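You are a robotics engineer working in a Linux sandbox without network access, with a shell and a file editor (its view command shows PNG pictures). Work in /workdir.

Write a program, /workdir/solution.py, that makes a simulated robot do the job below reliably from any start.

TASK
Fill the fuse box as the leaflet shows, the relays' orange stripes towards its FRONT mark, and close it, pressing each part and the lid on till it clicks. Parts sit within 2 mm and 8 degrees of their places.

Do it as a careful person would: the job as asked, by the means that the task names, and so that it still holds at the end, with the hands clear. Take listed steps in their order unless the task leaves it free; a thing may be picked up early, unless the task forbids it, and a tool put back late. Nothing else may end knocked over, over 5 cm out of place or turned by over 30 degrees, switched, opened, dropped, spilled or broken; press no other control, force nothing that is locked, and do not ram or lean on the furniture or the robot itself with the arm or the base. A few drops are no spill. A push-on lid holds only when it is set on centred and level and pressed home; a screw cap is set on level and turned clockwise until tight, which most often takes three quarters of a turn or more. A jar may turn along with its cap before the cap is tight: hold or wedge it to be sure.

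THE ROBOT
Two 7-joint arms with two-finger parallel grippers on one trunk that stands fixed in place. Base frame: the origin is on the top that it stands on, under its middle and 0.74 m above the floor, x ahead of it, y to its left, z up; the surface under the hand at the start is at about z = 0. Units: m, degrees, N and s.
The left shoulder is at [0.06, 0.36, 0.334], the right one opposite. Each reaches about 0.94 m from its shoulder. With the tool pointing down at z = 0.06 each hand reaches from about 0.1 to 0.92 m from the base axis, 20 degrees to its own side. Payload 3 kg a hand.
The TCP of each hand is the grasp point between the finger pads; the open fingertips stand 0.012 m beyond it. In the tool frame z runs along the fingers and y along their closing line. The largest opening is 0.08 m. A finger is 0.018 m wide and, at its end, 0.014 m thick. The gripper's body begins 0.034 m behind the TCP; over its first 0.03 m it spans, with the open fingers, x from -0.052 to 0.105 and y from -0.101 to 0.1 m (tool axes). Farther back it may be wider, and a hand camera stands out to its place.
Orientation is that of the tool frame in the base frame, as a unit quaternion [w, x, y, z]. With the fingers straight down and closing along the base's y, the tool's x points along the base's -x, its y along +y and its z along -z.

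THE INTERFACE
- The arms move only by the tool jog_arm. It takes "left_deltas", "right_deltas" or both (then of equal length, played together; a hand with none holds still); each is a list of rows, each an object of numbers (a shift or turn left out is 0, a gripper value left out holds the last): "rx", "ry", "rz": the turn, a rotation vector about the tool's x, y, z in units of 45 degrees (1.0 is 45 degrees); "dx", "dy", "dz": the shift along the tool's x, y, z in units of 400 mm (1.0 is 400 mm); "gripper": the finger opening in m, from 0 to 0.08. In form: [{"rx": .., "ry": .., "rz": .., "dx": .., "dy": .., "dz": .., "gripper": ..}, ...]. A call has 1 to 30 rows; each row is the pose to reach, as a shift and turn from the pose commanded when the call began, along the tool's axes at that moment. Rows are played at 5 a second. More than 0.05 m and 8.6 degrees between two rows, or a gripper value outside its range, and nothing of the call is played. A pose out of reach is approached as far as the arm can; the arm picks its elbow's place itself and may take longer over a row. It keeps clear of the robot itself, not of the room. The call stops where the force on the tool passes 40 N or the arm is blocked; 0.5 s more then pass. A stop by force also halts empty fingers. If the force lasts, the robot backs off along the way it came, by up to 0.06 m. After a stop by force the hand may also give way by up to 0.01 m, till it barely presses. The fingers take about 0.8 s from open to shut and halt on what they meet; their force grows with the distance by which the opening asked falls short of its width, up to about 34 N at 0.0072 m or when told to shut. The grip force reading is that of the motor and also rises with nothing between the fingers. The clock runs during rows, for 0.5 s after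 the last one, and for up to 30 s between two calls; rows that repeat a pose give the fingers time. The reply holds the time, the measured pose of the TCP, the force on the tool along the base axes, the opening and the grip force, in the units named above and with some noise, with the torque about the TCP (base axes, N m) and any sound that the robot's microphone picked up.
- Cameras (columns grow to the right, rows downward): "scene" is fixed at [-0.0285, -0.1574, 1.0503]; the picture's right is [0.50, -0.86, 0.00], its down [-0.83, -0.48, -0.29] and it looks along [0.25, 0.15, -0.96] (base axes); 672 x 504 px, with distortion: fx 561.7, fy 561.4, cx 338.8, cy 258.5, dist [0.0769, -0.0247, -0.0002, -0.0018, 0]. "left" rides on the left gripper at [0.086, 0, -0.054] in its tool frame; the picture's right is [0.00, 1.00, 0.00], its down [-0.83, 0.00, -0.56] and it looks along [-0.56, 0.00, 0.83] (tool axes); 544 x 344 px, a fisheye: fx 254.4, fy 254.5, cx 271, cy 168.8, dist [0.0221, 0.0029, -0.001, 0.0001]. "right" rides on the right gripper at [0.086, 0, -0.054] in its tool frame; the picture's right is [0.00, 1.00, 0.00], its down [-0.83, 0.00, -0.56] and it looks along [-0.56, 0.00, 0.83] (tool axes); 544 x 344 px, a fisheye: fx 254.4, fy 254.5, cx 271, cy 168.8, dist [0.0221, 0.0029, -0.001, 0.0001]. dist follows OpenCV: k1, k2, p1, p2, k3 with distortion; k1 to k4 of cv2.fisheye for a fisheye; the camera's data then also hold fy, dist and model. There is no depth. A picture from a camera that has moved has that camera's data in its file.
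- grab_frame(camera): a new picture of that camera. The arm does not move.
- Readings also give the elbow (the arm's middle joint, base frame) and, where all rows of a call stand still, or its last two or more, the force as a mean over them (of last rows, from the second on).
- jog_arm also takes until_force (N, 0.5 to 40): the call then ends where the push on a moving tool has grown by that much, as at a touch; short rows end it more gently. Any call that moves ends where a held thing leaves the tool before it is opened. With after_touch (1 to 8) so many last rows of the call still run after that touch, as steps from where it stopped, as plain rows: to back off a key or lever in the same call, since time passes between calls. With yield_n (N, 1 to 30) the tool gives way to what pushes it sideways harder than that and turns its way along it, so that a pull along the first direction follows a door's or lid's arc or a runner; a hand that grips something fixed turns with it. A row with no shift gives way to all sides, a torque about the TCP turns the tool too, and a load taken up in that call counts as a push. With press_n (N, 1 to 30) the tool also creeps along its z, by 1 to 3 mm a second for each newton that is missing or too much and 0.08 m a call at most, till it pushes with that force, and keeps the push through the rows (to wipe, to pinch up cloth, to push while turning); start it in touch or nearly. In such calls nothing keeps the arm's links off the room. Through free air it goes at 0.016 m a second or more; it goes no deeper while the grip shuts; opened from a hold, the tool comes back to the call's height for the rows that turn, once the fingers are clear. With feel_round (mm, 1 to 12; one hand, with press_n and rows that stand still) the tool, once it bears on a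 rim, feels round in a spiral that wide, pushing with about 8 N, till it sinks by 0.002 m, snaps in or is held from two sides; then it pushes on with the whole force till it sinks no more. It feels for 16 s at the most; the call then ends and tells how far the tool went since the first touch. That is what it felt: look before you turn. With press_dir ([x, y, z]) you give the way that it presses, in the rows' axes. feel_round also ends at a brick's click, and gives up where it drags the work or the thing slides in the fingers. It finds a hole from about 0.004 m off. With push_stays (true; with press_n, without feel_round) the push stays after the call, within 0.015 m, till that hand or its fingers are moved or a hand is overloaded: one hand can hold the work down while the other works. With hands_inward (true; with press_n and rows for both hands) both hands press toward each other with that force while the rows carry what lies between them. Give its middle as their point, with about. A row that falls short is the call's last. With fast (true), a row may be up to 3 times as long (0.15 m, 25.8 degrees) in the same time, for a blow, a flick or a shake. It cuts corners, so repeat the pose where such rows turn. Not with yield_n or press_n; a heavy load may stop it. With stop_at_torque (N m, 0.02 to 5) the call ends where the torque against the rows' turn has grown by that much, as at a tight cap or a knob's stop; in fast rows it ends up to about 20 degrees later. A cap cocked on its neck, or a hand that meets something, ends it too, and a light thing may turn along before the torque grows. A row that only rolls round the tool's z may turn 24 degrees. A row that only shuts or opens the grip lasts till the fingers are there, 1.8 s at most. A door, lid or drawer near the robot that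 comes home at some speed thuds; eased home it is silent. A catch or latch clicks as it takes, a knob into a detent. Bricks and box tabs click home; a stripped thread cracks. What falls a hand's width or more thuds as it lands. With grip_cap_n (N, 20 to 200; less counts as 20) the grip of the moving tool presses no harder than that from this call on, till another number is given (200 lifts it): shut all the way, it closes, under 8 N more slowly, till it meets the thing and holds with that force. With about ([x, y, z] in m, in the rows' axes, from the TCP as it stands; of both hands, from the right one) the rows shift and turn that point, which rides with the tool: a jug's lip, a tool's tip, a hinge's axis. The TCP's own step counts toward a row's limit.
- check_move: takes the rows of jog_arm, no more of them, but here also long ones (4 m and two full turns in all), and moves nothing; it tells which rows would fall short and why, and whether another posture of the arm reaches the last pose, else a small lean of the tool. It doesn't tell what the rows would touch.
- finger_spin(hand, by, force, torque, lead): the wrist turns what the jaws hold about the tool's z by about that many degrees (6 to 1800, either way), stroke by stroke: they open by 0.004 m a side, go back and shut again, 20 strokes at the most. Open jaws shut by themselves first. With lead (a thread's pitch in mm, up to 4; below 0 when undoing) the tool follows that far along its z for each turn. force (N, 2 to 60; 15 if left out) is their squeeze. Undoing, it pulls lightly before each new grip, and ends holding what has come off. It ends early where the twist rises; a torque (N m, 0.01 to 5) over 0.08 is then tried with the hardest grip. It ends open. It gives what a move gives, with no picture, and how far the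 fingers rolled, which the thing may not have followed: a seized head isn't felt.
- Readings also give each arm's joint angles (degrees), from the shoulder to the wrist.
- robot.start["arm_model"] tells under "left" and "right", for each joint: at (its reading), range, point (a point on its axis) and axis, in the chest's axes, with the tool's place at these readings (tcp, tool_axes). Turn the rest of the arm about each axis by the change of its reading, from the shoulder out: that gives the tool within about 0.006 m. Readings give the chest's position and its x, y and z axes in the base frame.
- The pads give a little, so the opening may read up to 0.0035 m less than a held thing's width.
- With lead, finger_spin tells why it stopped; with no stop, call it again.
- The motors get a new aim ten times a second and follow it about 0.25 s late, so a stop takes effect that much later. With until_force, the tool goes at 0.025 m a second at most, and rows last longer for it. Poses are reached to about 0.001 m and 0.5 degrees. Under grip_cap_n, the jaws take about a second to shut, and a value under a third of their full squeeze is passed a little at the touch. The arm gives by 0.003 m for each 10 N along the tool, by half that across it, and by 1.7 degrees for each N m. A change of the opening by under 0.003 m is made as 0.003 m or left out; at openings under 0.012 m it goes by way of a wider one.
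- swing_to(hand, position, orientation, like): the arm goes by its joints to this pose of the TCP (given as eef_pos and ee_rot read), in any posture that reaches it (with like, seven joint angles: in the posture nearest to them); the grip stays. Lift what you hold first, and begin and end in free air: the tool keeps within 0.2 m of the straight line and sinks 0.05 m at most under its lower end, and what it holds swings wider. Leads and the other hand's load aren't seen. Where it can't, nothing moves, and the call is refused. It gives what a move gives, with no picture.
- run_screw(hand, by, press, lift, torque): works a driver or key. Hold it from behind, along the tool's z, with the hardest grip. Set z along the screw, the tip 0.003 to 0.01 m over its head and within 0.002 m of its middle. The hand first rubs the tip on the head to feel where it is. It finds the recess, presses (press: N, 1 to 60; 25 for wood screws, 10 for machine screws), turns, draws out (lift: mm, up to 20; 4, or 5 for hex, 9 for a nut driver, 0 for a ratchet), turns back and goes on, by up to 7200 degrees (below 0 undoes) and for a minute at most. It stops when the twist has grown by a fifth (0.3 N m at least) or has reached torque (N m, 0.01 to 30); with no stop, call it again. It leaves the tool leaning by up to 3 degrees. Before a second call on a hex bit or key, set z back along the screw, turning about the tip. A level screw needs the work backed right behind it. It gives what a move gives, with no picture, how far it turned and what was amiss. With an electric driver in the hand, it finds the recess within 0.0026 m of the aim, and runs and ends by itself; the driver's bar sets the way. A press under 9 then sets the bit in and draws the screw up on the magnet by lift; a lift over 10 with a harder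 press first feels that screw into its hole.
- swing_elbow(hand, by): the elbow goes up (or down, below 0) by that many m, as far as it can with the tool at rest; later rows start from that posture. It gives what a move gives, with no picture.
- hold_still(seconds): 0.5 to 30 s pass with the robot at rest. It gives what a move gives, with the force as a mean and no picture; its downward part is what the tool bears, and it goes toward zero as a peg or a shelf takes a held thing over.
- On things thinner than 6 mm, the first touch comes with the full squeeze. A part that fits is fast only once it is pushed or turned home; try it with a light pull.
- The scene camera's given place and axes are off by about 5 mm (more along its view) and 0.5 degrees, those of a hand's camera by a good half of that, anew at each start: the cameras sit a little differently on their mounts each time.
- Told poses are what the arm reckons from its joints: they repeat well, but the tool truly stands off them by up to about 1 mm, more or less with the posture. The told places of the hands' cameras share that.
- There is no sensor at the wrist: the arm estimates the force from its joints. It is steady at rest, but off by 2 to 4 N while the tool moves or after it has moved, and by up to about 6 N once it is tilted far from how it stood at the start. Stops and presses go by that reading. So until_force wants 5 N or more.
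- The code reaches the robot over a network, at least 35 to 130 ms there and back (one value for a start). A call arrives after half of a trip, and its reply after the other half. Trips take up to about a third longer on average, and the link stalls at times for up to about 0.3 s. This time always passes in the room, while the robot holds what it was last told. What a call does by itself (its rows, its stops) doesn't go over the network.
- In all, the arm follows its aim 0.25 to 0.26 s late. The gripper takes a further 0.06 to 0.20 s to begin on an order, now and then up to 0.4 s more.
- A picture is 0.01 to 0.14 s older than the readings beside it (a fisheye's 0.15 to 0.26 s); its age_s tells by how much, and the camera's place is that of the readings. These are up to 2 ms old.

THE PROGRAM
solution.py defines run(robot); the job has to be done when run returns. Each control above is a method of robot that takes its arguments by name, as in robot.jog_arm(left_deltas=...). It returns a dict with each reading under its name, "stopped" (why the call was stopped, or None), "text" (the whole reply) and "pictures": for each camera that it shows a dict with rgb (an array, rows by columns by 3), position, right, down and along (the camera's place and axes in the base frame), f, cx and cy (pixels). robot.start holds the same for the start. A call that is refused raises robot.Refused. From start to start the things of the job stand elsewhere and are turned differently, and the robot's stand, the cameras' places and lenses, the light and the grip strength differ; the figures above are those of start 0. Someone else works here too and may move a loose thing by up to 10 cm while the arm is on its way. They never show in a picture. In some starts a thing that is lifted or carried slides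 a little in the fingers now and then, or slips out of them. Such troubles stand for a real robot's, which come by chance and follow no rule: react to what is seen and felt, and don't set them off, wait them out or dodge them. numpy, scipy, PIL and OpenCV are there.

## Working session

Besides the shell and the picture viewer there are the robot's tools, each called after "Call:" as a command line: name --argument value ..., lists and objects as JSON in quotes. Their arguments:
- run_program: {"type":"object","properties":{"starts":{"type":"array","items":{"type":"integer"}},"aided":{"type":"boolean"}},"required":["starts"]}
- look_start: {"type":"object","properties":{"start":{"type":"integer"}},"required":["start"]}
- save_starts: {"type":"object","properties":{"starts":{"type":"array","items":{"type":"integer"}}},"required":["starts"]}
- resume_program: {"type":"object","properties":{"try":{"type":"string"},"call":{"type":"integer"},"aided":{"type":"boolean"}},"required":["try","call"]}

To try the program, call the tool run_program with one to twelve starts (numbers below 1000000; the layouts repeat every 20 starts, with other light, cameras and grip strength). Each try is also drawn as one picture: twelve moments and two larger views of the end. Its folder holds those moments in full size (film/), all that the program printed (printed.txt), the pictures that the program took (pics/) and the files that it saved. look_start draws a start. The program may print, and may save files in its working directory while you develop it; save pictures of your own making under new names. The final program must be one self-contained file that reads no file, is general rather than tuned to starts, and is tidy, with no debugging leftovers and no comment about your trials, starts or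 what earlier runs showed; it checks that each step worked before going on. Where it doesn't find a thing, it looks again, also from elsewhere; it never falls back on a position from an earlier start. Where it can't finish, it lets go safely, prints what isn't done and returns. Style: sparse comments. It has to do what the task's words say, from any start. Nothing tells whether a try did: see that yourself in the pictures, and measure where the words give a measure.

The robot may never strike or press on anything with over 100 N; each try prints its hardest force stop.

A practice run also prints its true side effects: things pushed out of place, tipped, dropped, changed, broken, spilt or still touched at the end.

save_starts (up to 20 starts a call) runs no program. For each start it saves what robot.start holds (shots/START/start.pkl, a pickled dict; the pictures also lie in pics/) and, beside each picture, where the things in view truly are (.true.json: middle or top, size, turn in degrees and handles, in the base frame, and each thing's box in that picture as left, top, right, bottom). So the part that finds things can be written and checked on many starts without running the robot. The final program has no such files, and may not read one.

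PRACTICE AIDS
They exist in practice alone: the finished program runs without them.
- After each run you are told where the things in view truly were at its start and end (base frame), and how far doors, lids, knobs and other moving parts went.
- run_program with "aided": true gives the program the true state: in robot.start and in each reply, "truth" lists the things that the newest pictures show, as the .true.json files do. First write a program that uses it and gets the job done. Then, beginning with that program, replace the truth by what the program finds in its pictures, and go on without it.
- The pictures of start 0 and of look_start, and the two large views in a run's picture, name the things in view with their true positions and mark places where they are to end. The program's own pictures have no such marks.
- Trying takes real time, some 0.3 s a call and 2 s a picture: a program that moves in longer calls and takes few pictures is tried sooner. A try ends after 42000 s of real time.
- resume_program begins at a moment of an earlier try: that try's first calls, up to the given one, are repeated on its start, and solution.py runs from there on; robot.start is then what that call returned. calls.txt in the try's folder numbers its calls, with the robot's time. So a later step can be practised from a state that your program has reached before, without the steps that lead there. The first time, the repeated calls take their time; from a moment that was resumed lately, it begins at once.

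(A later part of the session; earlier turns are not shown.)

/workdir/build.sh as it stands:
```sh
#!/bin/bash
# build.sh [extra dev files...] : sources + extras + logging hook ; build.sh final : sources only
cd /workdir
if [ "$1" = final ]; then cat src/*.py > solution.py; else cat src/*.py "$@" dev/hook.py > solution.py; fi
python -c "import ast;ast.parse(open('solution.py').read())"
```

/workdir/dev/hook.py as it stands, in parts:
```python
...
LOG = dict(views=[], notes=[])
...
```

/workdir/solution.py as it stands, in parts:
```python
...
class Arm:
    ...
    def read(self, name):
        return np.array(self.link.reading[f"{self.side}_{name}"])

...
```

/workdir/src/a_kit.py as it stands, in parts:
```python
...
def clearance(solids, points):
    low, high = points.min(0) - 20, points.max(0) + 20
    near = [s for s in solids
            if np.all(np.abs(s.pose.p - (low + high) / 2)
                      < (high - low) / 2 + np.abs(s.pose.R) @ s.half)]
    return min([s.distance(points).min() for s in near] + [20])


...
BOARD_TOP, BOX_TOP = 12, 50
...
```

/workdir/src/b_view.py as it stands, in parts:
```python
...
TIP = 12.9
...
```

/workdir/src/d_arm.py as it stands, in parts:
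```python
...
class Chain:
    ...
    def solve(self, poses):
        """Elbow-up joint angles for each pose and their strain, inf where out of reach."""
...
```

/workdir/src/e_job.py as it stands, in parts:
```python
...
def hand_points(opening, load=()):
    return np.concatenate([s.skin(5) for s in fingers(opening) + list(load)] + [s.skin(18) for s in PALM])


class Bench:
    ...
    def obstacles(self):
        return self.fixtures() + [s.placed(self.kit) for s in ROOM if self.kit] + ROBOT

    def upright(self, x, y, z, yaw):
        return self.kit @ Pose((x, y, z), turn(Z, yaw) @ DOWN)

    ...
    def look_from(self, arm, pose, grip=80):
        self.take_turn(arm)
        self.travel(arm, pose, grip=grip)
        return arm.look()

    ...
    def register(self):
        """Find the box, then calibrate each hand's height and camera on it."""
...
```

```bash
cd /workdir && cat src/d_arm.py && cat src/e_job.py && cat dev/hook.py && cat dev/collect.py
```

```text
# ---------------------------------------------------------------- the arms

class Chain:
    """Kinematics of one arm, for many poses at once."""
    REST = np.radians([0, -10, 0, 135, 0, 55, 0])
    MARGIN = np.radians([[25, 20, 25, 45, 25, 45, 35], [25, 20, 25, 16, 25, 25, 35]])

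    def __init__(self, start, side):
        model = start["arm_model"][side]
        chest = Pose(np.multiply(start["chest position"], 1000), np.transpose(start["chest axes"]))
        self.zero, self.limits = np.radians(model["at"]), np.radians(model["range"]).T
        self.points = chest @ np.multiply(model["point"], 1000)
        self.axes = np.array(model["axis"]) @ chest.R.T
        self.tool = told_pose(start, side)

    def forward(self, q):
        R, t = np.tile(np.eye(3), (len(q), 1, 1)), np.zeros((len(q), 3))
        points, axes = [], []
        for point, axis, angle in zip(self.points, self.axes, (q - self.zero).T):
            points.append(R @ point + t)
            axes.append(R @ axis)
            R = R @ Rotation.from_rotvec(angle[:, None] * axis).as_matrix()
            t = points[-1] - R @ point
        return R @ self.tool.p + t, R @ self.tool.R, np.stack(points, 1), np.stack(axes, 1)

    def crowding(self, q):
        low, high = self.limits[0] + self.MARGIN[0], self.limits[1] - self.MARGIN[1]
        return np.minimum(q - low, 0) / self.MARGIN[0] + np.maximum(q - high, 0) / self.MARGIN[1]

    def solve(self, poses):
        """Elbow-up joint angles for each pose and their strain, inf where out of reach."""
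        p, R = np.array([g.p for g in poses]), np.array([g.R for g in poses])
        q = np.tile(self.REST, (len(poses), 1))
        wrist = p - 200 * R[:, :, 2] - self.points[0]
        q[:, 0] = np.arctan2(wrist[:, 1], wrist[:, 0]) * self.axes[0, 2]
        rest = self.forward(q)[1].transpose(0, 2, 1) @ R
        q[:, 6] = (np.arctan2(rest[:, 1, 0] - rest[:, 0, 1], rest[:, 0, 0] + rest[:, 1, 1])
                   * (self.axes[6] @ self.tool.R[:, 2]))
        roll = self.limits[:, 6].mean()
        for count in range(45):
            at, facing, points, axes = self.forward(q)
            spin = Rotation.from_matrix(R @ facing.transpose(0, 2, 1)).as_rotvec()
            error = np.c_[p - at, 300 * spin][..., None]
            J = np.concatenate([np.cross(axes, at[:, None] - points), 300 * axes], 2)
            inverse = J @ np.linalg.inv(J.transpose(0, 2, 1) @ J + 100 * np.eye(6))
            ease = (-0.25 * self.crowding(q) - 0.3 * q * (0, 0, 1, 0, 0.2, 0, 0))[..., None] * (count < 38)
            step = (ease + inverse @ (error - J.transpose(0, 2, 1) @ ease))[..., 0]
            q += step / np.maximum(np.abs(step).max(1, keepdims=True) / 0.35, 1)
            q[:, :6] = np.clip(q[:, :6], *self.limits[:, :6])
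            q[:, 6] = (q[:, 6] - roll + np.pi) % (2 * np.pi) + roll - np.pi
        crowding = np.abs(self.crowding(q))
        strain = (crowding ** 2).sum(1) + 0.3 * q[:, 2] ** 2
        return q, np.where((norm(error[..., 0]) < 1) & (crowding.max(1) < 0.8), strain, np.inf)


def told_pose(reading, side):
    w, *xyz = reading[side + "_ee_rot"]
    return Pose(np.multiply(reading[side + "_eef_pos"], 1000), Rotation.from_quat([*xyz, w]).as_matrix())


class Link:
    """The robot with its newest readings and the clicks heard so far."""

    def __init__(self, robot):
        self.robot, self.reading, self.clicks = robot, robot.start, 0

    def call(self, name, **arguments):
        try:
            reply = getattr(self.robot, name)(**arguments)
        except self.robot.Refused as refusal:
            raise Setback(f"{name} was refused: {refusal}") from None
        if "left_eef_pos" in reply:
            self.reading = reply
        heard = [line for line in reply["text"].splitlines() if line.startswith("heard")]
        self.clicks += any("snap" in line or "click" in line for line in heard)
        return reply


class Arm:
    """One arm. Its poses are in the common frame: the told pose plus a calibrated bias."""

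    def __init__(self, link, side):
        self.link, self.side = link, side
        self.chain = Chain(link.reading, side)
        self.bias, self.mount = np.zeros(3), CAMERA
        self.aim = self.pose
        self.home = Pose((430, self.chain.points[0, 1], 520), DOWN)

    def read(self, name):
        return np.array(self.link.reading[f"{self.side}_{name}"])

    @property
    def pose(self):
        return told_pose(self.link.reading, self.side) + self.bias

    @property
    def opening(self):
        return 1000 * float(self.read("gripper_width"))

    @property
    def force(self):
        return self.read("wrist_force")

    def shift_bias(self, shift):
        self.bias, self.aim = self.bias + shift, self.aim + shift

    def rows(self, poses, grip=None):
        rows = []
        for pose in poses:
            step = self.aim.inv @ pose
            values = np.r_[step.p / 400, turn_of(step.R) / 45].tolist()
            rows.append(dict(zip(("dx", "dy", "dz", "rx", "ry", "rz"), values)))
            if grip is not None:
                rows[-1]["gripper"] = float(np.clip(grip, 0, 80)) / 1000
        return rows

    def play(self, poses, grip=None, **options):
        """Play one row for each pose; tells whether the call was stopped."""
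        reply = self.link.call("jog_arm", **{self.side + "_deltas": self.rows(poses, grip)}, **options)
        off, skew = self.pose.gap(poses[-1])
        adrift = (off > 2.2 or skew > 1.2) and norm(self.force) < 5
        self.aim = self.pose if reply["stopped"] or adrift else poses[-1]
        return bool(reply["stopped"])

    def line(self, goal, pace, start=None):
        start = start or self.aim
        length, angle = start.gap(goal)
        count = int(max(length / pace, angle / 7)) + 1
        shares = np.linspace(0, 1, count + 1)[1:]
        if length > 40 or angle > 15:
            shares = np.r_[0.3 / count, np.linspace(0, 1, count + 2)[1:-1], 1 - 0.2 / count, 1]
        return [start.towards(goal, share) for share in shares]

    def move(self, goal, pace=35, grip=None):
        """Go straight through free air."""
        poses = self.line(goal, pace) + [goal]
        for first in range(0, len(poses), 30):
            if self.play(poses[first:first + 30], grip):
                raise Setback(f"the {self.side} hand was stopped on its way")
        off, skew = self.pose.gap(goal)
        if off > 4 or skew > 2:
            raise Setback(f"the {self.side} hand fell short")

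    def swing(self, goal, q):
        x, y, z, w = Rotation.from_matrix(goal.R).as_quat().tolist()
        self.link.call("swing_to", hand=self.side, position=((goal.p - self.bias) / 1000).tolist(),
                       orientation=[w, x, y, z], like=np.degrees(q).tolist())
        self.aim = goal if self.pose.gap(goal)[0] < 2.2 else self.pose
        self.move(goal)

    def reaches(self, goal):
        rows = self.rows([self.aim.towards(goal, share) for share in (0.5, 1)])
        return "fall short" not in self.link.call("check_move", **{self.side + "_deltas": rows})["text"]

    def grip(self, opening):
        self.play([self.aim] * 3, opening)

    def settle(self, goal, within=0.25):
        """Come to a pose exactly. Always arriving along the fingers makes the joints' friction repeat."""
        command = goal
        for _ in range(4):
            back = command @ Pose(-3 * Z)
            self.play(self.line(back, 15) + [back, back.towards(command, 0.5), command, command])
            error = self.pose.inv @ goal
            if norm(error.p[:2]) < within and norm(turn_of(error.R)) < 0.3:
                break
            command = self.aim @ error
        if self.pose.gap(goal)[0] > 2:
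            raise Setback(f"the {self.side} hand does not settle")

    def touch(self, goal, force=5):
        """Creep towards a pose; tells whether something was met."""
        return self.play(self.line(goal, max(1.5, self.aim.gap(goal)[0] / 25)), until_force=force)

    def look(self):
        picture = self.link.call("grab_frame", camera=self.side)["pictures"][self.side]
        axes = Rotation.from_matrix(np.transpose([picture[k] for k in ("right", "down", "along")]))
        return View(picture, Pose(self.pose.p, axes.as_matrix() @ CAMERA.R.T), self.mount, self.opening)


# ---------------------------------------------------------------- moving about

CRUISE = 76
ROBOT = [Solid.standing(45, y, 210, 240, 0, 420) for y in (-360, 360)] + [Solid.standing(45, 0, 100, 100, 0, 900)]


def hand_points(opening, load=()):
    return np.concatenate([s.skin(5) for s in fingers(opening) + list(load)] + [s.skin(18) for s in PALM])


class Bench:
    """Both arms at the kit: calibration, and travel that keeps clear of what stands there."""

    def __init__(self, robot):
        self.link = Link(robot)
        self.arms = [Arm(self.link, side) for side in ("right", "left")]
        self.kit = None

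    def other(self, arm):
        return self.arms[arm is self.arms[0]]

    def fixtures(self):
        return [s.placed(self.kit) for s in [BOARD] + BOX + HOLDERS] if self.kit else []

    def obstacles(self):
        return self.fixtures() + [s.placed(self.kit) for s in ROOM if self.kit] + ROBOT

    def upright(self, x, y, z, yaw):
        return self.kit @ Pose((x, y, z), turn(Z, yaw) @ DOWN)

    def travel(self, arm, goal, load=(), grip=None):
        """Go up, across and down; by the joints where a straight line would wind the arm up."""
        points, solids = hand_points(max(arm.opening, grip or 0), load), self.obstacles()
        now = np.radians(arm.read("joint angles"))

        def raised(pose, floor):
            return pose + max(0, floor - (pose @ points)[:, 2].min()) * Z

        def clear(poses):
            return all(clearance(solids, pose @ points) > 4 for pose in poses)

        shares = np.linspace(0, 1, 12)
        for floor in (CRUISE, CRUISE + 50, CRUISE + 110):
            start, end = raised(arm.aim, floor), raised(goal, floor)
            path = [start.towards(end, share) for share in shares]
            q, strain = arm.chain.solve(path)
            smooth = np.abs(np.diff(np.r_[[now], q], axis=0)).max() < 0.6
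            if smooth and strain.max() < max(strain[0], strain[-1]) + 0.5 and clear(path[1:]):
                swing = False
                break
            p, R, _, _ = arm.chain.forward(now + shares[:, None] * (q[-1] - now))
            if floor > CRUISE and np.isfinite(strain[-1]) and clear(map(Pose, p[2:], R[2:])):
                swing = True
                break
        else:
            raise Setback(f"no free way for the {arm.side} hand")
        if arm.aim.gap(start)[0] > 1:
            arm.move(start)
        if swing:
            arm.swing(end, q[-1])
        arm.move(end, grip=grip)
        if end.gap(goal)[0] > 1:
            arm.move(goal)

    def take_turn(self, arm):
        idle = self.other(arm)
        if idle.pose.gap(idle.home)[0] > 10:
            self.travel(idle, idle.home)

    def look_from(self, arm, pose, grip=80):
        self.take_turn(arm)
        self.travel(arm, pose, grip=grip)
        return arm.look()

    def easiest(self, poses):
        """For each pose the arm that takes it with the least strain, or None."""
        strain = np.array([arm.chain.solve(poses)[1] for arm in self.arms])
        solids, points = self.obstacles(), hand_points(80)
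        return [self.arms[s.argmin()] if s.min() < 1 and clearance(solids, pose @ points) > 6 else None
                for s, pose in zip(strain.T, poses)]

    def register(self):
        """Find the box, then calibrate each hand's height and camera on it."""
        for arm in self.arms:
            arm.move(arm.aim + (400 - arm.aim.p[2]) * Z)
            arm.move(arm.home)
        scout = self.arms[0]
        for x, y in ((360, 0), (400, -140), (400, 140), (470, 0)):
            view = self.look_from(scout, Pose((x, y, 260), turn(Y, 25) @ DOWN))
            kit, count = fit_labels(view, find_box(view), leeway=(8, 8, 8, 1, 1, 2))
            if count >= 8:
                break
        else:
            raise Setback("the fuse box is not in sight")
        self.kit = Pose(kit.p * (1, 1, 0), turn(Z, turn_of(kit.R)[2]))
        for arm in self.arms:
            self.calibrate(arm, first=arm is scout)

    def calibrate(self, arm, first):
        away = -np.sign(arm.home.p[1])
        self.take_turn(arm)
        spot = self.upright(0, 21 * away, BOX_TOP + TIP, 0)
        self.travel(arm, spot + 14 * Z, grip=0)
        if not arm.touch(spot + -10 * Z) or arm.pose.gap(spot)[0] > 9:
            raise Setback("the box's top is not where it was seen")
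        arm.shift_bias((spot.p - arm.pose.p) * Z)
        stations = ((25, -20, 0), (35, 55, 0), (10, 25, 80), (-5, 45, 165), (15, 10, -70))
        poses = [self.upright(x, y * away, 135, yaw * away) for x, y, yaw in stations]
        views = [self.look_from(arm, pose) for pose, strain in zip(poses, arm.chain.solve(poses)[1])
                 if strain < 1.5]
        kit, arm.mount = fit_mount(views, self.kit, CAMERA)
        if first:
            self.kit = kit
        arm.shift_bias(self.kit.p - kit.p)


import pickle, time, traceback
np.set_printoptions(precision=2, suppress=True, linewidth=200)
LOG = dict(views=[], notes=[])
_call, _look = Link.call, Arm.look
TRUTH = {}
NCALL = [0]
def call(self, name, **kw):
    try:
        r = _call(self, name, **kw)
    except Setback as e:
        print('  REFUSED', e); raise
    NCALL[0] += 1
    if name == 'grab_frame': TRUTH['last'] = r.get('truth')
    elif name == 'check_move':
        if 'short' in r['text']: print('  check', r['text'][:300])
    else:
        hs = [h for h in ('left', 'right') if h + '_deltas' in kw or kw.get('hand') == h]
        for h in hs:
            P = told_pose(r, h)
            heard = [l for l in r['text'].split('\n') if l.startswith('heard')]
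            print('  %d %.0fs %s %s%s p%s r%s F%s w%.1f J%s %s %s' % (NCALL[0], r['time_s'], h[0], name[:3], len(kw.get(h + '_deltas', ())), P.p.round(1), turn_of(P.R @ DOWN.T).round(1),
                  np.round(r[h + '_wrist_force']).astype(int), r[h + '_gripper_width'] * 1e3, np.round(r[h + '_joint angles']).astype(int), (r['stopped'] or '')[:110], heard or ''))
    return r
def look(self):
    v = _look(self)
    v.index = len(LOG['views'])
    LOG['views'].append(dict(side=self.side, tool=(v.tool.p, v.tool.R), bias=self.bias.copy(), mount=(self.mount.p, self.mount.R), opening=v.opening, truth=TRUTH['last'], call=NCALL[0]))
    print('  %d view %d' % (NCALL[0], v.index))
    return v
Link.call, Arm.look = call, look
_run = run
def run(robot):
    t = time.time(); c = time.process_time()
    try: _run(robot)
    finally:
        pickle.dump(LOG, open('log.pkl', 'wb')); print('real %.0f cpu %.0f views %d' % (time.time() - t, time.process_time() - c, len(LOG['views'])))


def run(robot):
    b = Bench(robot)
    b.register()
    LOG['kit'] = (b.kit.p, b.kit.R)
    LOG['arms'] = {a.side: (a.bias, a.mount.p, a.mount.R) for a in b.arms}
    LOG['first'] = len(LOG['views'])
    poses = [b.upright(x, y, 120, yaw) for x, y in ((10, -215), (150, -205), (42, 200)) for yaw in (-90, 0, 90, 180)]
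    who = b.easiest(poses)
    for arm in b.arms[::-1]:
        for p, w in zip(poses, who):
            if w is arm:
                try: b.look_from(arm, p)
                except Setback as e: print('SETBACK', e)
    print('kit', b.kit.p, turn_of(b.kit.R), [(a.bias, a.mount.p, turn_of((CAMERA.inv @ a.mount).R)) for a in b.arms], [w and w.side[0] for w in who])
```

```bash
cd /workdir && python - <<'E'
s=open('dev/hook.py').read()
s=s.replace("""import pickle, time, traceback
""","""import pickle, time, traceback, builtins
_LOGF = []
def print(*a, show=False, **k):
    if not _LOGF: _LOGF.append(open('log.txt', 'w'))
    builtins.print(*a, file=_LOGF[0], flush=True)
    if show: builtins.print(*a)
""")
s=s.replace("""    finally:
        pickle.dump(LOG, open('log.pkl', 'wb')); print('real %.0f cpu %.0f views %d' % (time.time() - t, time.process_time() - c, len(LOG['views'])))""","""    except Exception:
        print(traceback.format_exc()[-900:], show=True)
    finally:
        pickle.dump(LOG, open('log.pkl', 'wb')); print('real %.0f cpu %.0f views %d' % (time.time() - t, time.process_time() - c, len(LOG['views'])), show=True)""")
open('dev/hook.py','w').write(s)
E
./build.sh dev/collect.py; tail -50 solution.py | head -30; ls runs; ls runs/012_start19 runs/012_start19/pics | head -40
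```

```text
        for p, w in zip(poses, who):
            if w is arm:
                try: b.look_from(arm, p)
                except Setback as e: print('SETBACK', e)
    print('kit', b.kit.p, turn_of(b.kit.R), [(a.bias, a.mount.p, turn_of((CAMERA.inv @ a.mount).R)) for a in b.arms], [w and w.side[0] for w in who])


import pickle, time, traceback, builtins
_LOGF = []
def print(*a, show=False, **k):
    if not _LOGF: _LOGF.append(open('log.txt', 'w'))
    builtins.print(*a, file=_LOGF[0], flush=True)
    if show: builtins.print(*a)
np.set_printoptions(precision=2, suppress=True, linewidth=200)
LOG = dict(views=[], notes=[])
_call, _look = Link.call, Arm.look
TRUTH = {}
NCALL = [0]
def call(self, name, **kw):
    try:
        r = _call(self, name, **kw)
    except Setback as e:
        print('  REFUSED', e); raise
    NCALL[0] += 1
    if name == 'grab_frame': TRUTH['last'] = r.get('truth')
    elif name == 'check_move':
        if 'short' in r['text']: print('  check', r['text'][:300])
    else:
        hs = [h for h in ('left', 'right') if h + '_deltas' in kw or kw.get('hand') == h]
        for h in hs:
003_start17
004_start0
006_start0
007_start8
008_start0
009_start0
010_start0
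011_start0
012_start19
runs/012_start19:
calls.txt
film
film.png
log.pkl
pics
printed.txt
solution.py

runs/012_start19/pics:
000_left.json
000_left.png
000_right.json
000_right.png
000_scene.json
000_scene.png
008_right.json
008_right.png
018_right.json
018_right.png
020_right.json
020_right.png
023_right.json
023_right.png
025_right.json
025_right.png
035_left.json
035_left.png
037_left.json
037_left.png
040_left.json
040_left.png
047_left.json
047_left.png
050_left.json
050_left.png
052_left.json
052_left.png
060_left.json
060_left.png
```

Call:
run_program --starts '[100,101,102,103,104,105,106,107,108,109]' --aided true

```text
start 100: the program ran to its end; ended at 150 s after 83 calls; force stops 0; side effects: none; picture: runs/013_start100/film.png
truly, at the start (base frame, m): black cube relay middle [0.297, 0.225, 0.031], turned -90.0 degrees; grey cube relay middle [0.367, 0.225, 0.031], turned -90.0 degrees; black cube relay middle [0.227, 0.225, 0.031], turned -90.0 degrees; blue micro relay middle [0.367, 0.158, 0.031], turned -90.0 degrees; white micro relay middle [0.227, 0.158, 0.031], turned -90.0 degrees; blue micro relay middle [0.297, 0.158, 0.031], turned -90.0 degrees; green cartridge fuse middle [0.414, -0.212, 0.018], turned -162.0 degrees; pink cartridge fuse middle [0.382, -0.17, 0.023], turned -90.0 degrees; yellow cartridge fuse middle [0.432, -0.238, 0.023], turned -90.0 degrees; blue cartridge fuse middle [0.382, -0.26, 0.023], turned -90.0 degrees; red cartridge fuse middle [0.396, -0.234, 0.018], turned -63.0 degrees; red blade fuse middle [0.302, -0.198, 0.023], turned -90.0 degrees; blue blade fuse middle [0.227, -0.234, 0.023], turned -90.0 degrees; orange blade fuse middle [0.302, -0.27, 0.023], turned -90.0 degrees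; yellow blade fuse middle [0.227, -0.162, 0.023], turned -90.0 degrees; red blade fuse middle [0.227, -0.27, 0.023], turned -90.0 degrees
truly, at the end (base frame, m): black cube relay middle [0.297, 0.225, 0.031], turned -90.0 degrees; grey cube relay middle [0.367, 0.225, 0.031], turned -90.0 degrees; black cube relay middle [0.227, 0.225, 0.031], turned -90.0 degrees; blue micro relay middle [0.367, 0.158, 0.031], turned -90.0 degrees; white micro relay middle [0.227, 0.158, 0.031], turned -90.0 degrees; blue micro relay middle [0.297, 0.158, 0.031], turned -90.0 degrees; green cartridge fuse middle [0.414, -0.212, 0.018], turned -162.0 degrees; pink cartridge fuse middle [0.382, -0.17, 0.023], turned -90.0 degrees; yellow cartridge fuse middle [0.432, -0.238, 0.023], turned -90.0 degrees; blue cartridge fuse middle [0.382, -0.26, 0.023], turned -90.0 degrees; red cartridge fuse middle [0.396, -0.234, 0.018], turned -63.0 degrees; red blade fuse middle [0.302, -0.198, 0.023], turned -90.0 degrees; blue blade fuse middle [0.227, -0.234, 0.023], turned -90.0 degrees; orange blade fuse middle [0.302, -0.27, 0.023], turned -90.0 degrees; yellow blade fuse middle [0.227, -0.162, 0.023], turned -90.0 degrees; red blade fuse middle [0.227, -0.27, 0.023], turned -90.0 degrees
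real 115 cpu 4 views 21

start 101: the program ran to its end; ended at 153 s after 80 calls; force stops 0; side effects: none; picture: runs/013_start101/film.png
truly, at the start (base frame, m): black cube relay middle [0.297, 0.225, 0.031], turned -90.0 degrees; grey cube relay middle [0.367, 0.225, 0.031], turned -90.0 degrees; black cube relay middle [0.227, 0.225, 0.031], turned -90.0 degrees; blue micro relay middle [0.388, 0.186, 0.02], turned -52.0 degrees; white micro relay middle [0.227, 0.158, 0.031], turned -90.0 degrees; blue micro relay middle [0.297, 0.158, 0.031], turned -90.0 degrees; green cartridge fuse middle [0.432, -0.192, 0.023], turned -90.0 degrees; pink cartridge fuse middle [0.382, -0.17, 0.023], turned -90.0 degrees; yellow cartridge fuse middle [0.432, -0.238, 0.023], turned -90.0 degrees; blue cartridge fuse middle [0.382, -0.26, 0.023], turned -90.0 degrees; red cartridge fuse middle [0.382, -0.215, 0.023], turned -90.0 degrees; red blade fuse middle [0.302, -0.198, 0.023], turned -90.0 degrees; blue blade fuse middle [0.227, -0.234, 0.023], turned -90.0 degrees; orange blade fuse middle [0.302, -0.27, 0.023], turned -90.0 degrees; yellow blade fuse middle [0.254, -0.162, 0.015], turned -148.0 degrees; red blade fuse middle [0.227, -0.27, 0.023], turned -90.0 degrees
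truly, at the end (base frame, m): black cube relay middle [0.297, 0.225, 0.031], turned -90.0 degrees; grey cube relay middle [0.367, 0.225, 0.031], turned -90.0 degrees; black cube relay middle [0.227, 0.225, 0.031], turned -90.0 degrees; blue micro relay middle [0.388, 0.186, 0.02], turned -56.0 degrees; white micro relay middle [0.227, 0.158, 0.031], turned -90.0 degrees; blue micro relay middle [0.297, 0.158, 0.031], turned -90.0 degrees; green cartridge fuse middle [0.432, -0.192, 0.023], turned -90.0 degrees; pink cartridge fuse middle [0.382, -0.17, 0.023], turned -90.0 degrees; yellow cartridge fuse middle [0.432, -0.238, 0.023], turned -90.0 degrees; blue cartridge fuse middle [0.382, -0.26, 0.023], turned -90.0 degrees; red cartridge fuse middle [0.382, -0.215, 0.023], turned -90.0 degrees; red blade fuse middle [0.302, -0.198, 0.023], turned -90.0 degrees; blue blade fuse middle [0.227, -0.234, 0.023], turned -90.0 degrees; orange blade fuse middle [0.302, -0.27, 0.023], turned -90.0 degrees; yellow blade fuse middle [0.254, -0.162, 0.015], turned -148.0 degrees; red blade fuse middle [0.227, -0.27, 0.023], turned -90.0 degrees
real 112 cpu 4 views 21

start 102: the program ran to its end; ended at 13 s after 6 calls; force stops 0; side effects: none; picture: runs/013_start102/film.png
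truly, at the start (base frame, m): black cube relay middle [0.247, 0.275, 0.031], turned -90.0 degrees; grey cube relay middle [0.317, 0.275, 0.031], turned -90.0 degrees; black cube relay middle [0.177, 0.275, 0.031], turned -90.0 degrees; blue micro relay middle [0.317, 0.208, 0.031], turned -90.0 degrees; white micro relay middle [0.177, 0.208, 0.031], turned -90.0 degrees; blue micro relay middle [0.247, 0.208, 0.031], turned -90.0 degrees; green cartridge fuse middle [0.382, -0.142, 0.023], turned -90.0 degrees; pink cartridge fuse middle [0.313, -0.109, 0.018], turned -3.0 degrees; yellow cartridge fuse middle [0.382, -0.188, 0.023], turned -90.0 degrees; blue cartridge fuse middle [0.332, -0.21, 0.023], turned -90.0 degrees; red cartridge fuse middle [0.332, -0.165, 0.023], turned -90.0 degrees; red blade fuse middle [0.271, -0.132, 0.015], turned 136.0 degrees; blue blade fuse middle [0.177, -0.184, 0.023], turned -90.0 degrees; orange blade fuse middle [0.252, -0.22, 0.023], turned -90.0 degrees; yellow blade fuse middle [0.177, -0.112, 0.023], turned -90.0 degrees; red blade fuse middle [0.177, -0.22, 0.023], turned -90.0 degrees
truly, at the end (base frame, m): black cube relay middle [0.247, 0.275, 0.031], turned -90.0 degrees; grey cube relay middle [0.317, 0.275, 0.031], turned -90.0 degrees; black cube relay middle [0.177, 0.275, 0.031], turned -90.0 degrees; blue micro relay middle [0.317, 0.208, 0.031], turned -90.0 degrees; white micro relay middle [0.177, 0.208, 0.031], turned -90.0 degrees; blue micro relay middle [0.247, 0.208, 0.031], turned -90.0 degrees; green cartridge fuse middle [0.382, -0.142, 0.023], turned -90.0 degrees; pink cartridge fuse middle [0.313, -0.109, 0.018], turned -3.0 degrees; yellow cartridge fuse middle [0.382, -0.188, 0.023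], turned -90.0 degrees; blue cartridge fuse middle [0.332, -0.21, 0.023], turned -90.0 degrees; red cartridge fuse middle [0.332, -0.165, 0.023], turned -90.0 degrees; red blade fuse middle [0.271, -0.132, 0.015], turned 136.0 degrees; blue blade fuse middle [0.177, -0.184, 0.023], turned -90.0 degrees; orange blade fuse middle [0.252, -0.22, 0.023], turned -90.0 degrees; yellow blade fuse middle [0.177, -0.112, 0.023], turned -90.0 degrees; red blade fuse middle [0.177, -0.22, 0.023], turned -90.0 degrees
Traceback (most recent call last):
  File "solution.py", line 642, in run
    try: _run(robot)
         ~~~~^^^^^^^
  File "solution.py", line 590, in run
    b.register()
    ~~~~~~~~~~^^
  File "solution.py", line 568, in register
    self.calibrate(arm, first=arm is scout)
    ~~~~~~~~~~~~~~^^^^^^^^^^^^^^^^^^^^^^^^^
  File "solution.py", line 574, in calibrate
    self.travel(arm, spot + 14 * Z, grip=0)
    ~~~~~~~~~~~^^^^^^^^^^^^^^^^^^^^^^^^^^^^
  File "solution.py", line 527, in travel
    raise Setback(f"no free way for the {arm.side} hand")
<run_path>.Setback: no free way for the right hand

real 10 cpu 1 views 1

start 103: the program ran to its end; ended at 151 s after 83 calls; force stops 0; side effects: none; picture: runs/013_start103/film.png
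truly, at the start (base frame, m): black cube relay middle [0.297, 0.225, 0.031], turned -90.0 degrees; grey cube relay middle [0.367, 0.225, 0.031], turned -90.0 degrees; black cube relay middle [0.227, 0.225, 0.031], turned -90.0 degrees; blue micro relay middle [0.382, 0.189, 0.02], turned 119.0 degrees; white micro relay middle [0.227, 0.158, 0.031], turned -90.0 degrees; blue micro relay middle [0.277, 0.186, 0.02], turned -153.0 degrees; green cartridge fuse middle [0.432, -0.192, 0.023], turned -90.0 degrees; pink cartridge fuse middle [0.382, -0.17, 0.023], turned -90.0 degrees; yellow cartridge fuse middle [0.432, -0.238, 0.023], turned -90.0 degrees; blue cartridge fuse middle [0.382, -0.26, 0.023], turned -90.0 degrees; red cartridge fuse middle [0.382, -0.215, 0.023], turned -90.0 degrees; red blade fuse middle [0.302, -0.198, 0.023], turned -90.0 degrees; blue blade fuse middle [0.227, -0.234, 0.023], turned -90.0 degrees; orange blade fuse middle [0.302, -0.27, 0.023], turned -90.0 degrees; yellow blade fuse middle [0.224, -0.145, 0.015], turned 153.0 degrees; red blade fuse middle [0.227, -0.27, 0.023], turned -90.0 degrees
truly, at the end (base frame, m): black cube relay middle [0.297, 0.225, 0.031], turned -90.0 degrees; grey cube relay middle [0.367, 0.225, 0.031], turned -90.0 degrees; black cube relay middle [0.227, 0.225, 0.031], turned -90.0 degrees; blue micro relay middle [0.382, 0.189, 0.02], turned 156.0 degrees; white micro relay middle [0.227, 0.158, 0.031], turned -90.0 degrees; blue micro relay middle [0.277, 0.186, 0.02], turned -154.0 degrees; green cartridge fuse middle [0.432, -0.192, 0.023], turned -90.0 degrees; pink cartridge fuse middle [0.382, -0.17, 0.023], turned -90.0 degrees; yellow cartridge fuse middle [0.432, -0.238, 0.023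], turned -90.0 degrees; blue cartridge fuse middle [0.382, -0.26, 0.023], turned -90.0 degrees; red cartridge fuse middle [0.382, -0.215, 0.023], turned -90.0 degrees; red blade fuse middle [0.302, -0.198, 0.023], turned -90.0 degrees; blue blade fuse middle [0.227, -0.234, 0.023], turned -90.0 degrees; orange blade fuse middle [0.302, -0.27, 0.023], turned -90.0 degrees; yellow blade fuse middle [0.224, -0.145, 0.015], turned -172.0 degrees; red blade fuse middle [0.227, -0.27, 0.023], turned -90.0 degrees
real 112 cpu 4 views 21

start 104: the program ran to its end; ended at 130 s after 71 calls; force stops 0; side effects: none; picture: runs/013_start104/film.png
truly, at the start (base frame, m): black cube relay middle [0.347, 0.175, 0.031], turned -90.0 degrees; grey cube relay middle [0.417, 0.175, 0.031], turned -90.0 degrees; black cube relay middle [0.277, 0.175, 0.031], turned -90.0 degrees; blue micro relay middle [0.417, 0.108, 0.031], turned -90.0 degrees; white micro relay middle [0.277, 0.108, 0.031], turned -90.0 degrees; blue micro relay middle [0.347, 0.108, 0.031], turned -90.0 degrees; green cartridge fuse middle [0.464, -0.227, 0.018], turned -32.0 degrees; pink cartridge fuse middle [0.432, -0.22, 0.023], turned -90.0 degrees; yellow cartridge fuse middle [0.482, -0.288, 0.023], turned -90.0 degrees; blue cartridge fuse middle [0.432, -0.31, 0.023], turned -90.0 degrees; red cartridge fuse middle [0.432, -0.265, 0.023], turned -90.0 degrees; red blade fuse middle [0.352, -0.248, 0.023], turned -90.0 degrees; blue blade fuse middle [0.277, -0.284, 0.023], turned -90.0 degrees; orange blade fuse middle [0.352, -0.32, 0.023], turned -90.0 degrees; yellow blade fuse middle [0.277, -0.212, 0.023], turned -90.0 degrees; red blade fuse middle [0.277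, -0.32, 0.023], turned -90.0 degrees
truly, at the end (base frame, m): black cube relay middle [0.347, 0.175, 0.031], turned -90.0 degrees; grey cube relay middle [0.417, 0.175, 0.031], turned -90.0 degrees; black cube relay middle [0.277, 0.175, 0.031], turned -90.0 degrees; blue micro relay middle [0.417, 0.108, 0.031], turned -90.0 degrees; white micro relay middle [0.277, 0.108, 0.031], turned -90.0 degrees; blue micro relay middle [0.347, 0.108, 0.031], turned -90.0 degrees; green cartridge fuse middle [0.464, -0.227, 0.018], turned -32.0 degrees; pink cartridge fuse middle [0.432, -0.22, 0.023], turned -90.0 degrees; blue blade fuse middle [0.277, -0.284, 0.023], turned -90.0 degrees; brown blade fuse middle [0.277, -0.248, 0.023], turned -90.0 degrees; clear fuse box lid middle [0.46, -0.06, 0.032], turned -90.0 degrees; fuse box middle [0.305, -0.06, 0.031], turned -90.0 degrees; green work board middle [0.377, -0.06, 0.012], turned -90.0 degrees; fuse box leaflet middle [0.641, -0.09, 0.133], turned -90.0 degrees
real 98 cpu 4 views 21

start 105: the program ran to its end; ended at 150 s after 83 calls; force stops 0; side effects: none; picture: runs/013_start105/film.png
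truly, at the start (base frame, m): black cube relay middle [0.297, 0.225, 0.031], turned -90.0 degrees; grey cube relay middle [0.367, 0.225, 0.031], turned -90.0 degrees; black cube relay middle [0.227, 0.225, 0.031], turned -90.0 degrees; blue micro relay middle [0.367, 0.158, 0.031], turned -90.0 degrees; white micro relay middle [0.227, 0.158, 0.031], turned -90.0 degrees; blue micro relay middle [0.297, 0.158, 0.031], turned -90.0 degrees; green cartridge fuse middle [0.432, -0.192, 0.023], turned -90.0 degrees; pink cartridge fuse middle [0.382, -0.17, 0.023], turned -90.0 degrees; yellow cartridge fuse middle [0.432, -0.238, 0.023], turned -90.0 degrees; blue cartridge fuse middle [0.382, -0.26, 0.023], turned -90.0 degrees; red cartridge fuse middle [0.382, -0.215, 0.023], turned -90.0 degrees; red blade fuse middle [0.302, -0.198, 0.023], turned -90.0 degrees; blue blade fuse middle [0.227, -0.234, 0.023], turned -90.0 degrees; orange blade fuse middle [0.302, -0.27, 0.023], turned -90.0 degrees; yellow blade fuse middle [0.227, -0.162, 0.023], turned -90.0 degrees; red blade fuse middle [0.227, -0.27, 0.023], turned -90.0 degrees
truly, at the end (base frame, m): black cube relay middle [0.297, 0.225, 0.031], turned -90.0 degrees; grey cube relay middle [0.367, 0.225, 0.031], turned -90.0 degrees; black cube relay middle [0.227, 0.225, 0.031], turned -90.0 degrees; blue micro relay middle [0.367, 0.158, 0.031], turned -90.0 degrees; white micro relay middle [0.227, 0.158, 0.031], turned -90.0 degrees; blue micro relay middle [0.297, 0.158, 0.031], turned -90.0 degrees; green cartridge fuse middle [0.432, -0.192, 0.023], turned -90.0 degrees; pink cartridge fuse middle [0.382, -0.17, 0.023], turned -90.0 degrees; yellow cartridge fuse middle [0.432, -0.238, 0.023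], turned -90.0 degrees; blue cartridge fuse middle [0.382, -0.26, 0.023], turned -90.0 degrees; red cartridge fuse middle [0.382, -0.215, 0.023], turned -90.0 degrees; red blade fuse middle [0.302, -0.198, 0.023], turned -90.0 degrees; blue blade fuse middle [0.227, -0.234, 0.023], turned -90.0 degrees; orange blade fuse middle [0.302, -0.27, 0.023], turned -90.0 degrees; yellow blade fuse middle [0.227, -0.162, 0.023], turned -90.0 degrees; red blade fuse middle [0.227, -0.27, 0.023], turned -90.0 degrees
real 114 cpu 4 views 21

start 106: the program ran to its end; ended at 136 s after 71 calls; force stops 0; side effects: none; picture: runs/013_start106/film.png
truly, at the start (base frame, m): black cube relay middle [0.347, 0.225, 0.031], turned -90.0 degrees; grey cube relay middle [0.417, 0.225, 0.031], turned -90.0 degrees; black cube relay middle [0.277, 0.225, 0.031], turned -90.0 degrees; blue micro relay middle [0.417, 0.158, 0.031], turned -90.0 degrees; white micro relay middle [0.277, 0.158, 0.031], turned -90.0 degrees; blue micro relay middle [0.347, 0.158, 0.031], turned -90.0 degrees; green cartridge fuse middle [0.482, -0.192, 0.023], turned -90.0 degrees; pink cartridge fuse middle [0.432, -0.17, 0.023], turned -90.0 degrees; yellow cartridge fuse middle [0.482, -0.238, 0.023], turned -90.0 degrees; blue cartridge fuse middle [0.432, -0.26, 0.023], turned -90.0 degrees; red cartridge fuse middle [0.451, -0.208, 0.018], turned 0.0 degrees; red blade fuse middle [0.352, -0.198, 0.023], turned -90.0 degrees; blue blade fuse middle [0.277, -0.234, 0.023], turned -90.0 degrees; orange blade fuse middle [0.352, -0.27, 0.023], turned -90.0 degrees; yellow blade fuse middle [0.277, -0.162, 0.023], turned -90.0 degrees; red blade fuse middle [0.277,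 -0.27, 0.023], turned -90.0 degrees
truly, at the end (base frame, m): black cube relay middle [0.347, 0.225, 0.031], turned -90.0 degrees; grey cube relay middle [0.417, 0.225, 0.031], turned -90.0 degrees; black cube relay middle [0.277, 0.225, 0.031], turned -90.0 degrees; blue micro relay middle [0.417, 0.158, 0.031], turned -90.0 degrees; white micro relay middle [0.277, 0.158, 0.031], turned -90.0 degrees; blue micro relay middle [0.347, 0.158, 0.031], turned -90.0 degrees; green cartridge fuse middle [0.482, -0.192, 0.023], turned -90.0 degrees; pink cartridge fuse middle [0.432, -0.17, 0.023], turned -90.0 degrees; yellow cartridge fuse middle [0.482, -0.238, 0.023], turned -90.0 degrees; blue cartridge fuse middle [0.432, -0.26, 0.023], turned -90.0 degrees; red cartridge fuse middle [0.451, -0.208, 0.018], turned 0.0 degrees; red blade fuse middle [0.352, -0.198, 0.023], turned -90.0 degrees; blue blade fuse middle [0.277, -0.234, 0.023], turned -90.0 degrees; yellow blade fuse middle [0.277, -0.162, 0.023], turned -90.0 degrees; red blade fuse middle [0.277, -0.27, 0.023], turned -90.0 degrees; brown blade fuse middle [0.277, -0.198, 0.023], turned -90.0 degrees
real 97 cpu 4 views 21

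start 107: the program ran to its end; ended at 136 s after 75 calls; force stops 0; side effects: none; picture: runs/013_start107/film.png
truly, at the start (base frame, m): black cube relay middle [0.347, 0.275, 0.031], turned -90.0 degrees; grey cube relay middle [0.417, 0.275, 0.031], turned -90.0 degrees; black cube relay middle [0.277, 0.275, 0.031], turned -90.0 degrees; blue micro relay middle [0.417, 0.208, 0.031], turned -90.0 degrees; white micro relay middle [0.277, 0.208, 0.031], turned -90.0 degrees; blue micro relay middle [0.347, 0.208, 0.031], turned -90.0 degrees; green cartridge fuse middle [0.464, -0.123, 0.018], turned -72.0 degrees; pink cartridge fuse middle [0.412, -0.108, 0.018], turned -33.0 degrees; yellow cartridge fuse middle [0.482, -0.188, 0.023], turned -90.0 degrees; blue cartridge fuse middle [0.432, -0.21, 0.023], turned -90.0 degrees; red cartridge fuse middle [0.432, -0.165, 0.023], turned -90.0 degrees; red blade fuse middle [0.352, -0.148, 0.023], turned -90.0 degrees; blue blade fuse middle [0.277, -0.184, 0.023], turned -90.0 degrees; orange blade fuse middle [0.352, -0.22, 0.023], turned -90.0 degrees; yellow blade fuse middle [0.277, -0.112, 0.023], turned -90.0 degrees; red blade fuse middle [0.277, -0.22, 0.023], turned -90.0 degrees
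truly, at the end (base frame, m): black cube relay middle [0.347, 0.275, 0.031], turned -90.0 degrees; grey cube relay middle [0.417, 0.275, 0.031], turned -90.0 degrees; black cube relay middle [0.277, 0.275, 0.031], turned -90.0 degrees; blue micro relay middle [0.417, 0.208, 0.031], turned -90.0 degrees; white micro relay middle [0.277, 0.208, 0.031], turned -90.0 degrees; blue micro relay middle [0.347, 0.208, 0.031], turned -90.0 degrees; green cartridge fuse middle [0.464, -0.123, 0.018], turned -72.0 degrees; pink cartridge fuse middle [0.412, -0.108, 0.018], turned -33.0 degrees; yellow cartridge fuse middle [0.482, -0.188, 0.023], turned -90.0 degrees; blue cartridge fuse middle [0.432, -0.21, 0.023], turned -90.0 degrees; red cartridge fuse middle [0.432, -0.165, 0.023], turned -90.0 degrees; red blade fuse middle [0.352, -0.148, 0.023], turned -90.0 degrees; blue blade fuse middle [0.277, -0.184, 0.023], turned -90.0 degrees; orange blade fuse middle [0.352, -0.22, 0.023], turned -90.0 degrees; yellow blade fuse middle [0.277, -0.112, 0.023], turned -90.0 degrees; red blade fuse middle [0.277, -0.22, 0.023], turned -90.0 degrees
real 98 cpu 4 views 21

start 108: the program ran to its end; ended at 149 s after 80 calls; force stops 0; side effects: none; picture: runs/013_start108/film.png
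truly, at the start (base frame, m): black cube relay middle [0.297, 0.225, 0.031], turned -90.0 degrees; grey cube relay middle [0.367, 0.225, 0.031], turned -90.0 degrees; black cube relay middle [0.227, 0.225, 0.031], turned -90.0 degrees; blue micro relay middle [0.367, 0.158, 0.031], turned -90.0 degrees; white micro relay middle [0.227, 0.158, 0.031], turned -90.0 degrees; blue micro relay middle [0.297, 0.158, 0.031], turned -90.0 degrees; green cartridge fuse middle [0.432, -0.192, 0.023], turned -90.0 degrees; pink cartridge fuse middle [0.382, -0.17, 0.023], turned -90.0 degrees; yellow cartridge fuse middle [0.432, -0.238, 0.023], turned -90.0 degrees; blue cartridge fuse middle [0.382, -0.26, 0.023], turned -90.0 degrees; red cartridge fuse middle [0.382, -0.215, 0.023], turned -90.0 degrees; red blade fuse middle [0.302, -0.198, 0.023], turned -90.0 degrees; blue blade fuse middle [0.239, -0.253, 0.015], turned -8.0 degrees; orange blade fuse middle [0.302, -0.27, 0.023], turned -90.0 degrees; yellow blade fuse middle [0.227, -0.162, 0.023], turned -90.0 degrees; red blade fuse middle [0.227, -0.27, 0.023], turned -90.0 degrees
truly, at the end (base frame, m): black cube relay middle [0.297, 0.225, 0.031], turned -90.0 degrees; grey cube relay middle [0.367, 0.225, 0.031], turned -90.0 degrees; black cube relay middle [0.227, 0.225, 0.031], turned -90.0 degrees; blue micro relay middle [0.367, 0.158, 0.031], turned -90.0 degrees; white micro relay middle [0.227, 0.158, 0.031], turned -90.0 degrees; blue micro relay middle [0.297, 0.158, 0.031], turned -90.0 degrees; green cartridge fuse middle [0.432, -0.192, 0.023], turned -90.0 degrees; pink cartridge fuse middle [0.382, -0.17, 0.023], turned -90.0 degrees; yellow cartridge fuse middle [0.432, -0.238, 0.023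], turned -90.0 degrees; blue cartridge fuse middle [0.382, -0.26, 0.023], turned -90.0 degrees; red cartridge fuse middle [0.382, -0.215, 0.023], turned -90.0 degrees; red blade fuse middle [0.302, -0.198, 0.023], turned -90.0 degrees; blue blade fuse middle [0.239, -0.253, 0.015], turned -8.0 degrees; orange blade fuse middle [0.302, -0.27, 0.023], turned -90.0 degrees; yellow blade fuse middle [0.227, -0.162, 0.023], turned -90.0 degrees; red blade fuse middle [0.227, -0.27, 0.023], turned -90.0 degrees
real 111 cpu 4 views 21

start 109: the program ran to its end; ended at 152 s after 83 calls; force stops 0; side effects: none; picture: runs/013_start109/film.png
truly, at the start (base frame, m): black cube relay middle [0.297, 0.225, 0.031], turned -90.0 degrees; grey cube relay middle [0.367, 0.225, 0.031], turned -90.0 degrees; black cube relay middle [0.227, 0.225, 0.031], turned -90.0 degrees; blue micro relay middle [0.367, 0.158, 0.031], turned -90.0 degrees; white micro relay middle [0.227, 0.158, 0.031], turned -90.0 degrees; blue micro relay middle [0.297, 0.158, 0.031], turned -90.0 degrees; green cartridge fuse middle [0.432, -0.192, 0.023], turned -90.0 degrees; pink cartridge fuse middle [0.382, -0.17, 0.023], turned -90.0 degrees; yellow cartridge fuse middle [0.432, -0.238, 0.023], turned -90.0 degrees; blue cartridge fuse middle [0.382, -0.26, 0.023], turned -90.0 degrees; red cartridge fuse middle [0.382, -0.215, 0.023], turned -90.0 degrees; red blade fuse middle [0.302, -0.198, 0.023], turned -90.0 degrees; blue blade fuse middle [0.227, -0.234, 0.023], turned -90.0 degrees; orange blade fuse middle [0.332, -0.294, 0.009], turned -93.0 degrees; red blade fuse middle [0.227, -0.27, 0.023], turned -90.0 degrees; green blade fuse middle [0.302,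 -0.162, 0.023], turned -90.0 degrees
truly, at the end (base frame, m): black cube relay middle [0.297, 0.225, 0.031], turned -90.0 degrees; grey cube relay middle [0.367, 0.225, 0.031], turned -90.0 degrees; black cube relay middle [0.227, 0.225, 0.031], turned -90.0 degrees; blue micro relay middle [0.367, 0.158, 0.031], turned -90.0 degrees; white micro relay middle [0.227, 0.158, 0.031], turned -90.0 degrees; blue micro relay middle [0.297, 0.158, 0.031], turned -90.0 degrees; green cartridge fuse middle [0.432, -0.192, 0.023], turned -90.0 degrees; pink cartridge fuse middle [0.382, -0.17, 0.023], turned -90.0 degrees; yellow cartridge fuse middle [0.432, -0.238, 0.023], turned -90.0 degrees; blue cartridge fuse middle [0.382, -0.26, 0.023], turned -90.0 degrees; red cartridge fuse middle [0.382, -0.215, 0.023], turned -90.0 degrees; red blade fuse middle [0.302, -0.198, 0.023], turned -90.0 degrees; blue blade fuse middle [0.227, -0.234, 0.023], turned -90.0 degrees; orange blade fuse middle [0.332, -0.294, 0.009], turned -93.0 degrees; yellow blade fuse middle [0.227, -0.162, 0.023], turned -90.0 degrees; red blade fuse middle [0.227, -0.27, 0.023], turned -90.0 degrees
real 114 cpu 4 views 21
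```

```bash
cd /workdir && python - <<'E'
s=open('src/e_job.py').read()
old=s[s.index("    def easiest(self, poses):"):s.index("    def register(self):")]
new='''    def strain(self, arm, poses, opening=80):
        """How awkward each pose is for this arm; inf where it is out of reach or blocked."""
        solids, points = self.obstacles(), hand_points(opening)
        return np.array([s if np.isfinite(s) and clearance(solids, pose @ points) > 6 else np.inf
                         for s, pose in zip(arm.chain.solve(poses)[1], poses)])

    def easiest(self, poses):
        """For each pose the arm that takes it with the least strain, or None."""
        strain = np.array([self.strain(arm, poses) for arm in self.arms])
        return [self.arms[s.argmin()] if s.min() < 1 else None for s in strain.T]

'''
s=s.replace(old,new)
s=s.replace('''        spot = self.upright(0, 21 * away, BOX_TOP + TIP, 0)
''','''        spots = [self.upright(0, y * away, BOX_TOP + TIP, yaw * away) for y in (21, 65) for yaw in (0, 45, 90)]
        spot = spots[np.argmin(self.strain(arm, [spot + 14 * Z for spot in spots], 0).round(1))]
''')
s=s.replace('''        views = [self.look_from(arm, pose) for pose, strain in zip(poses, arm.chain.solve(poses)[1])
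                 if strain < 1.5]''','''        views = [self.look_from(arm, pose) for pose, strain in zip(poses, self.strain(arm, poses))
                 if strain < 1.5]''')
open('src/e_job.py','w').write(s)
E
./build.sh dev/collect.py
```

```text
(no output)
```

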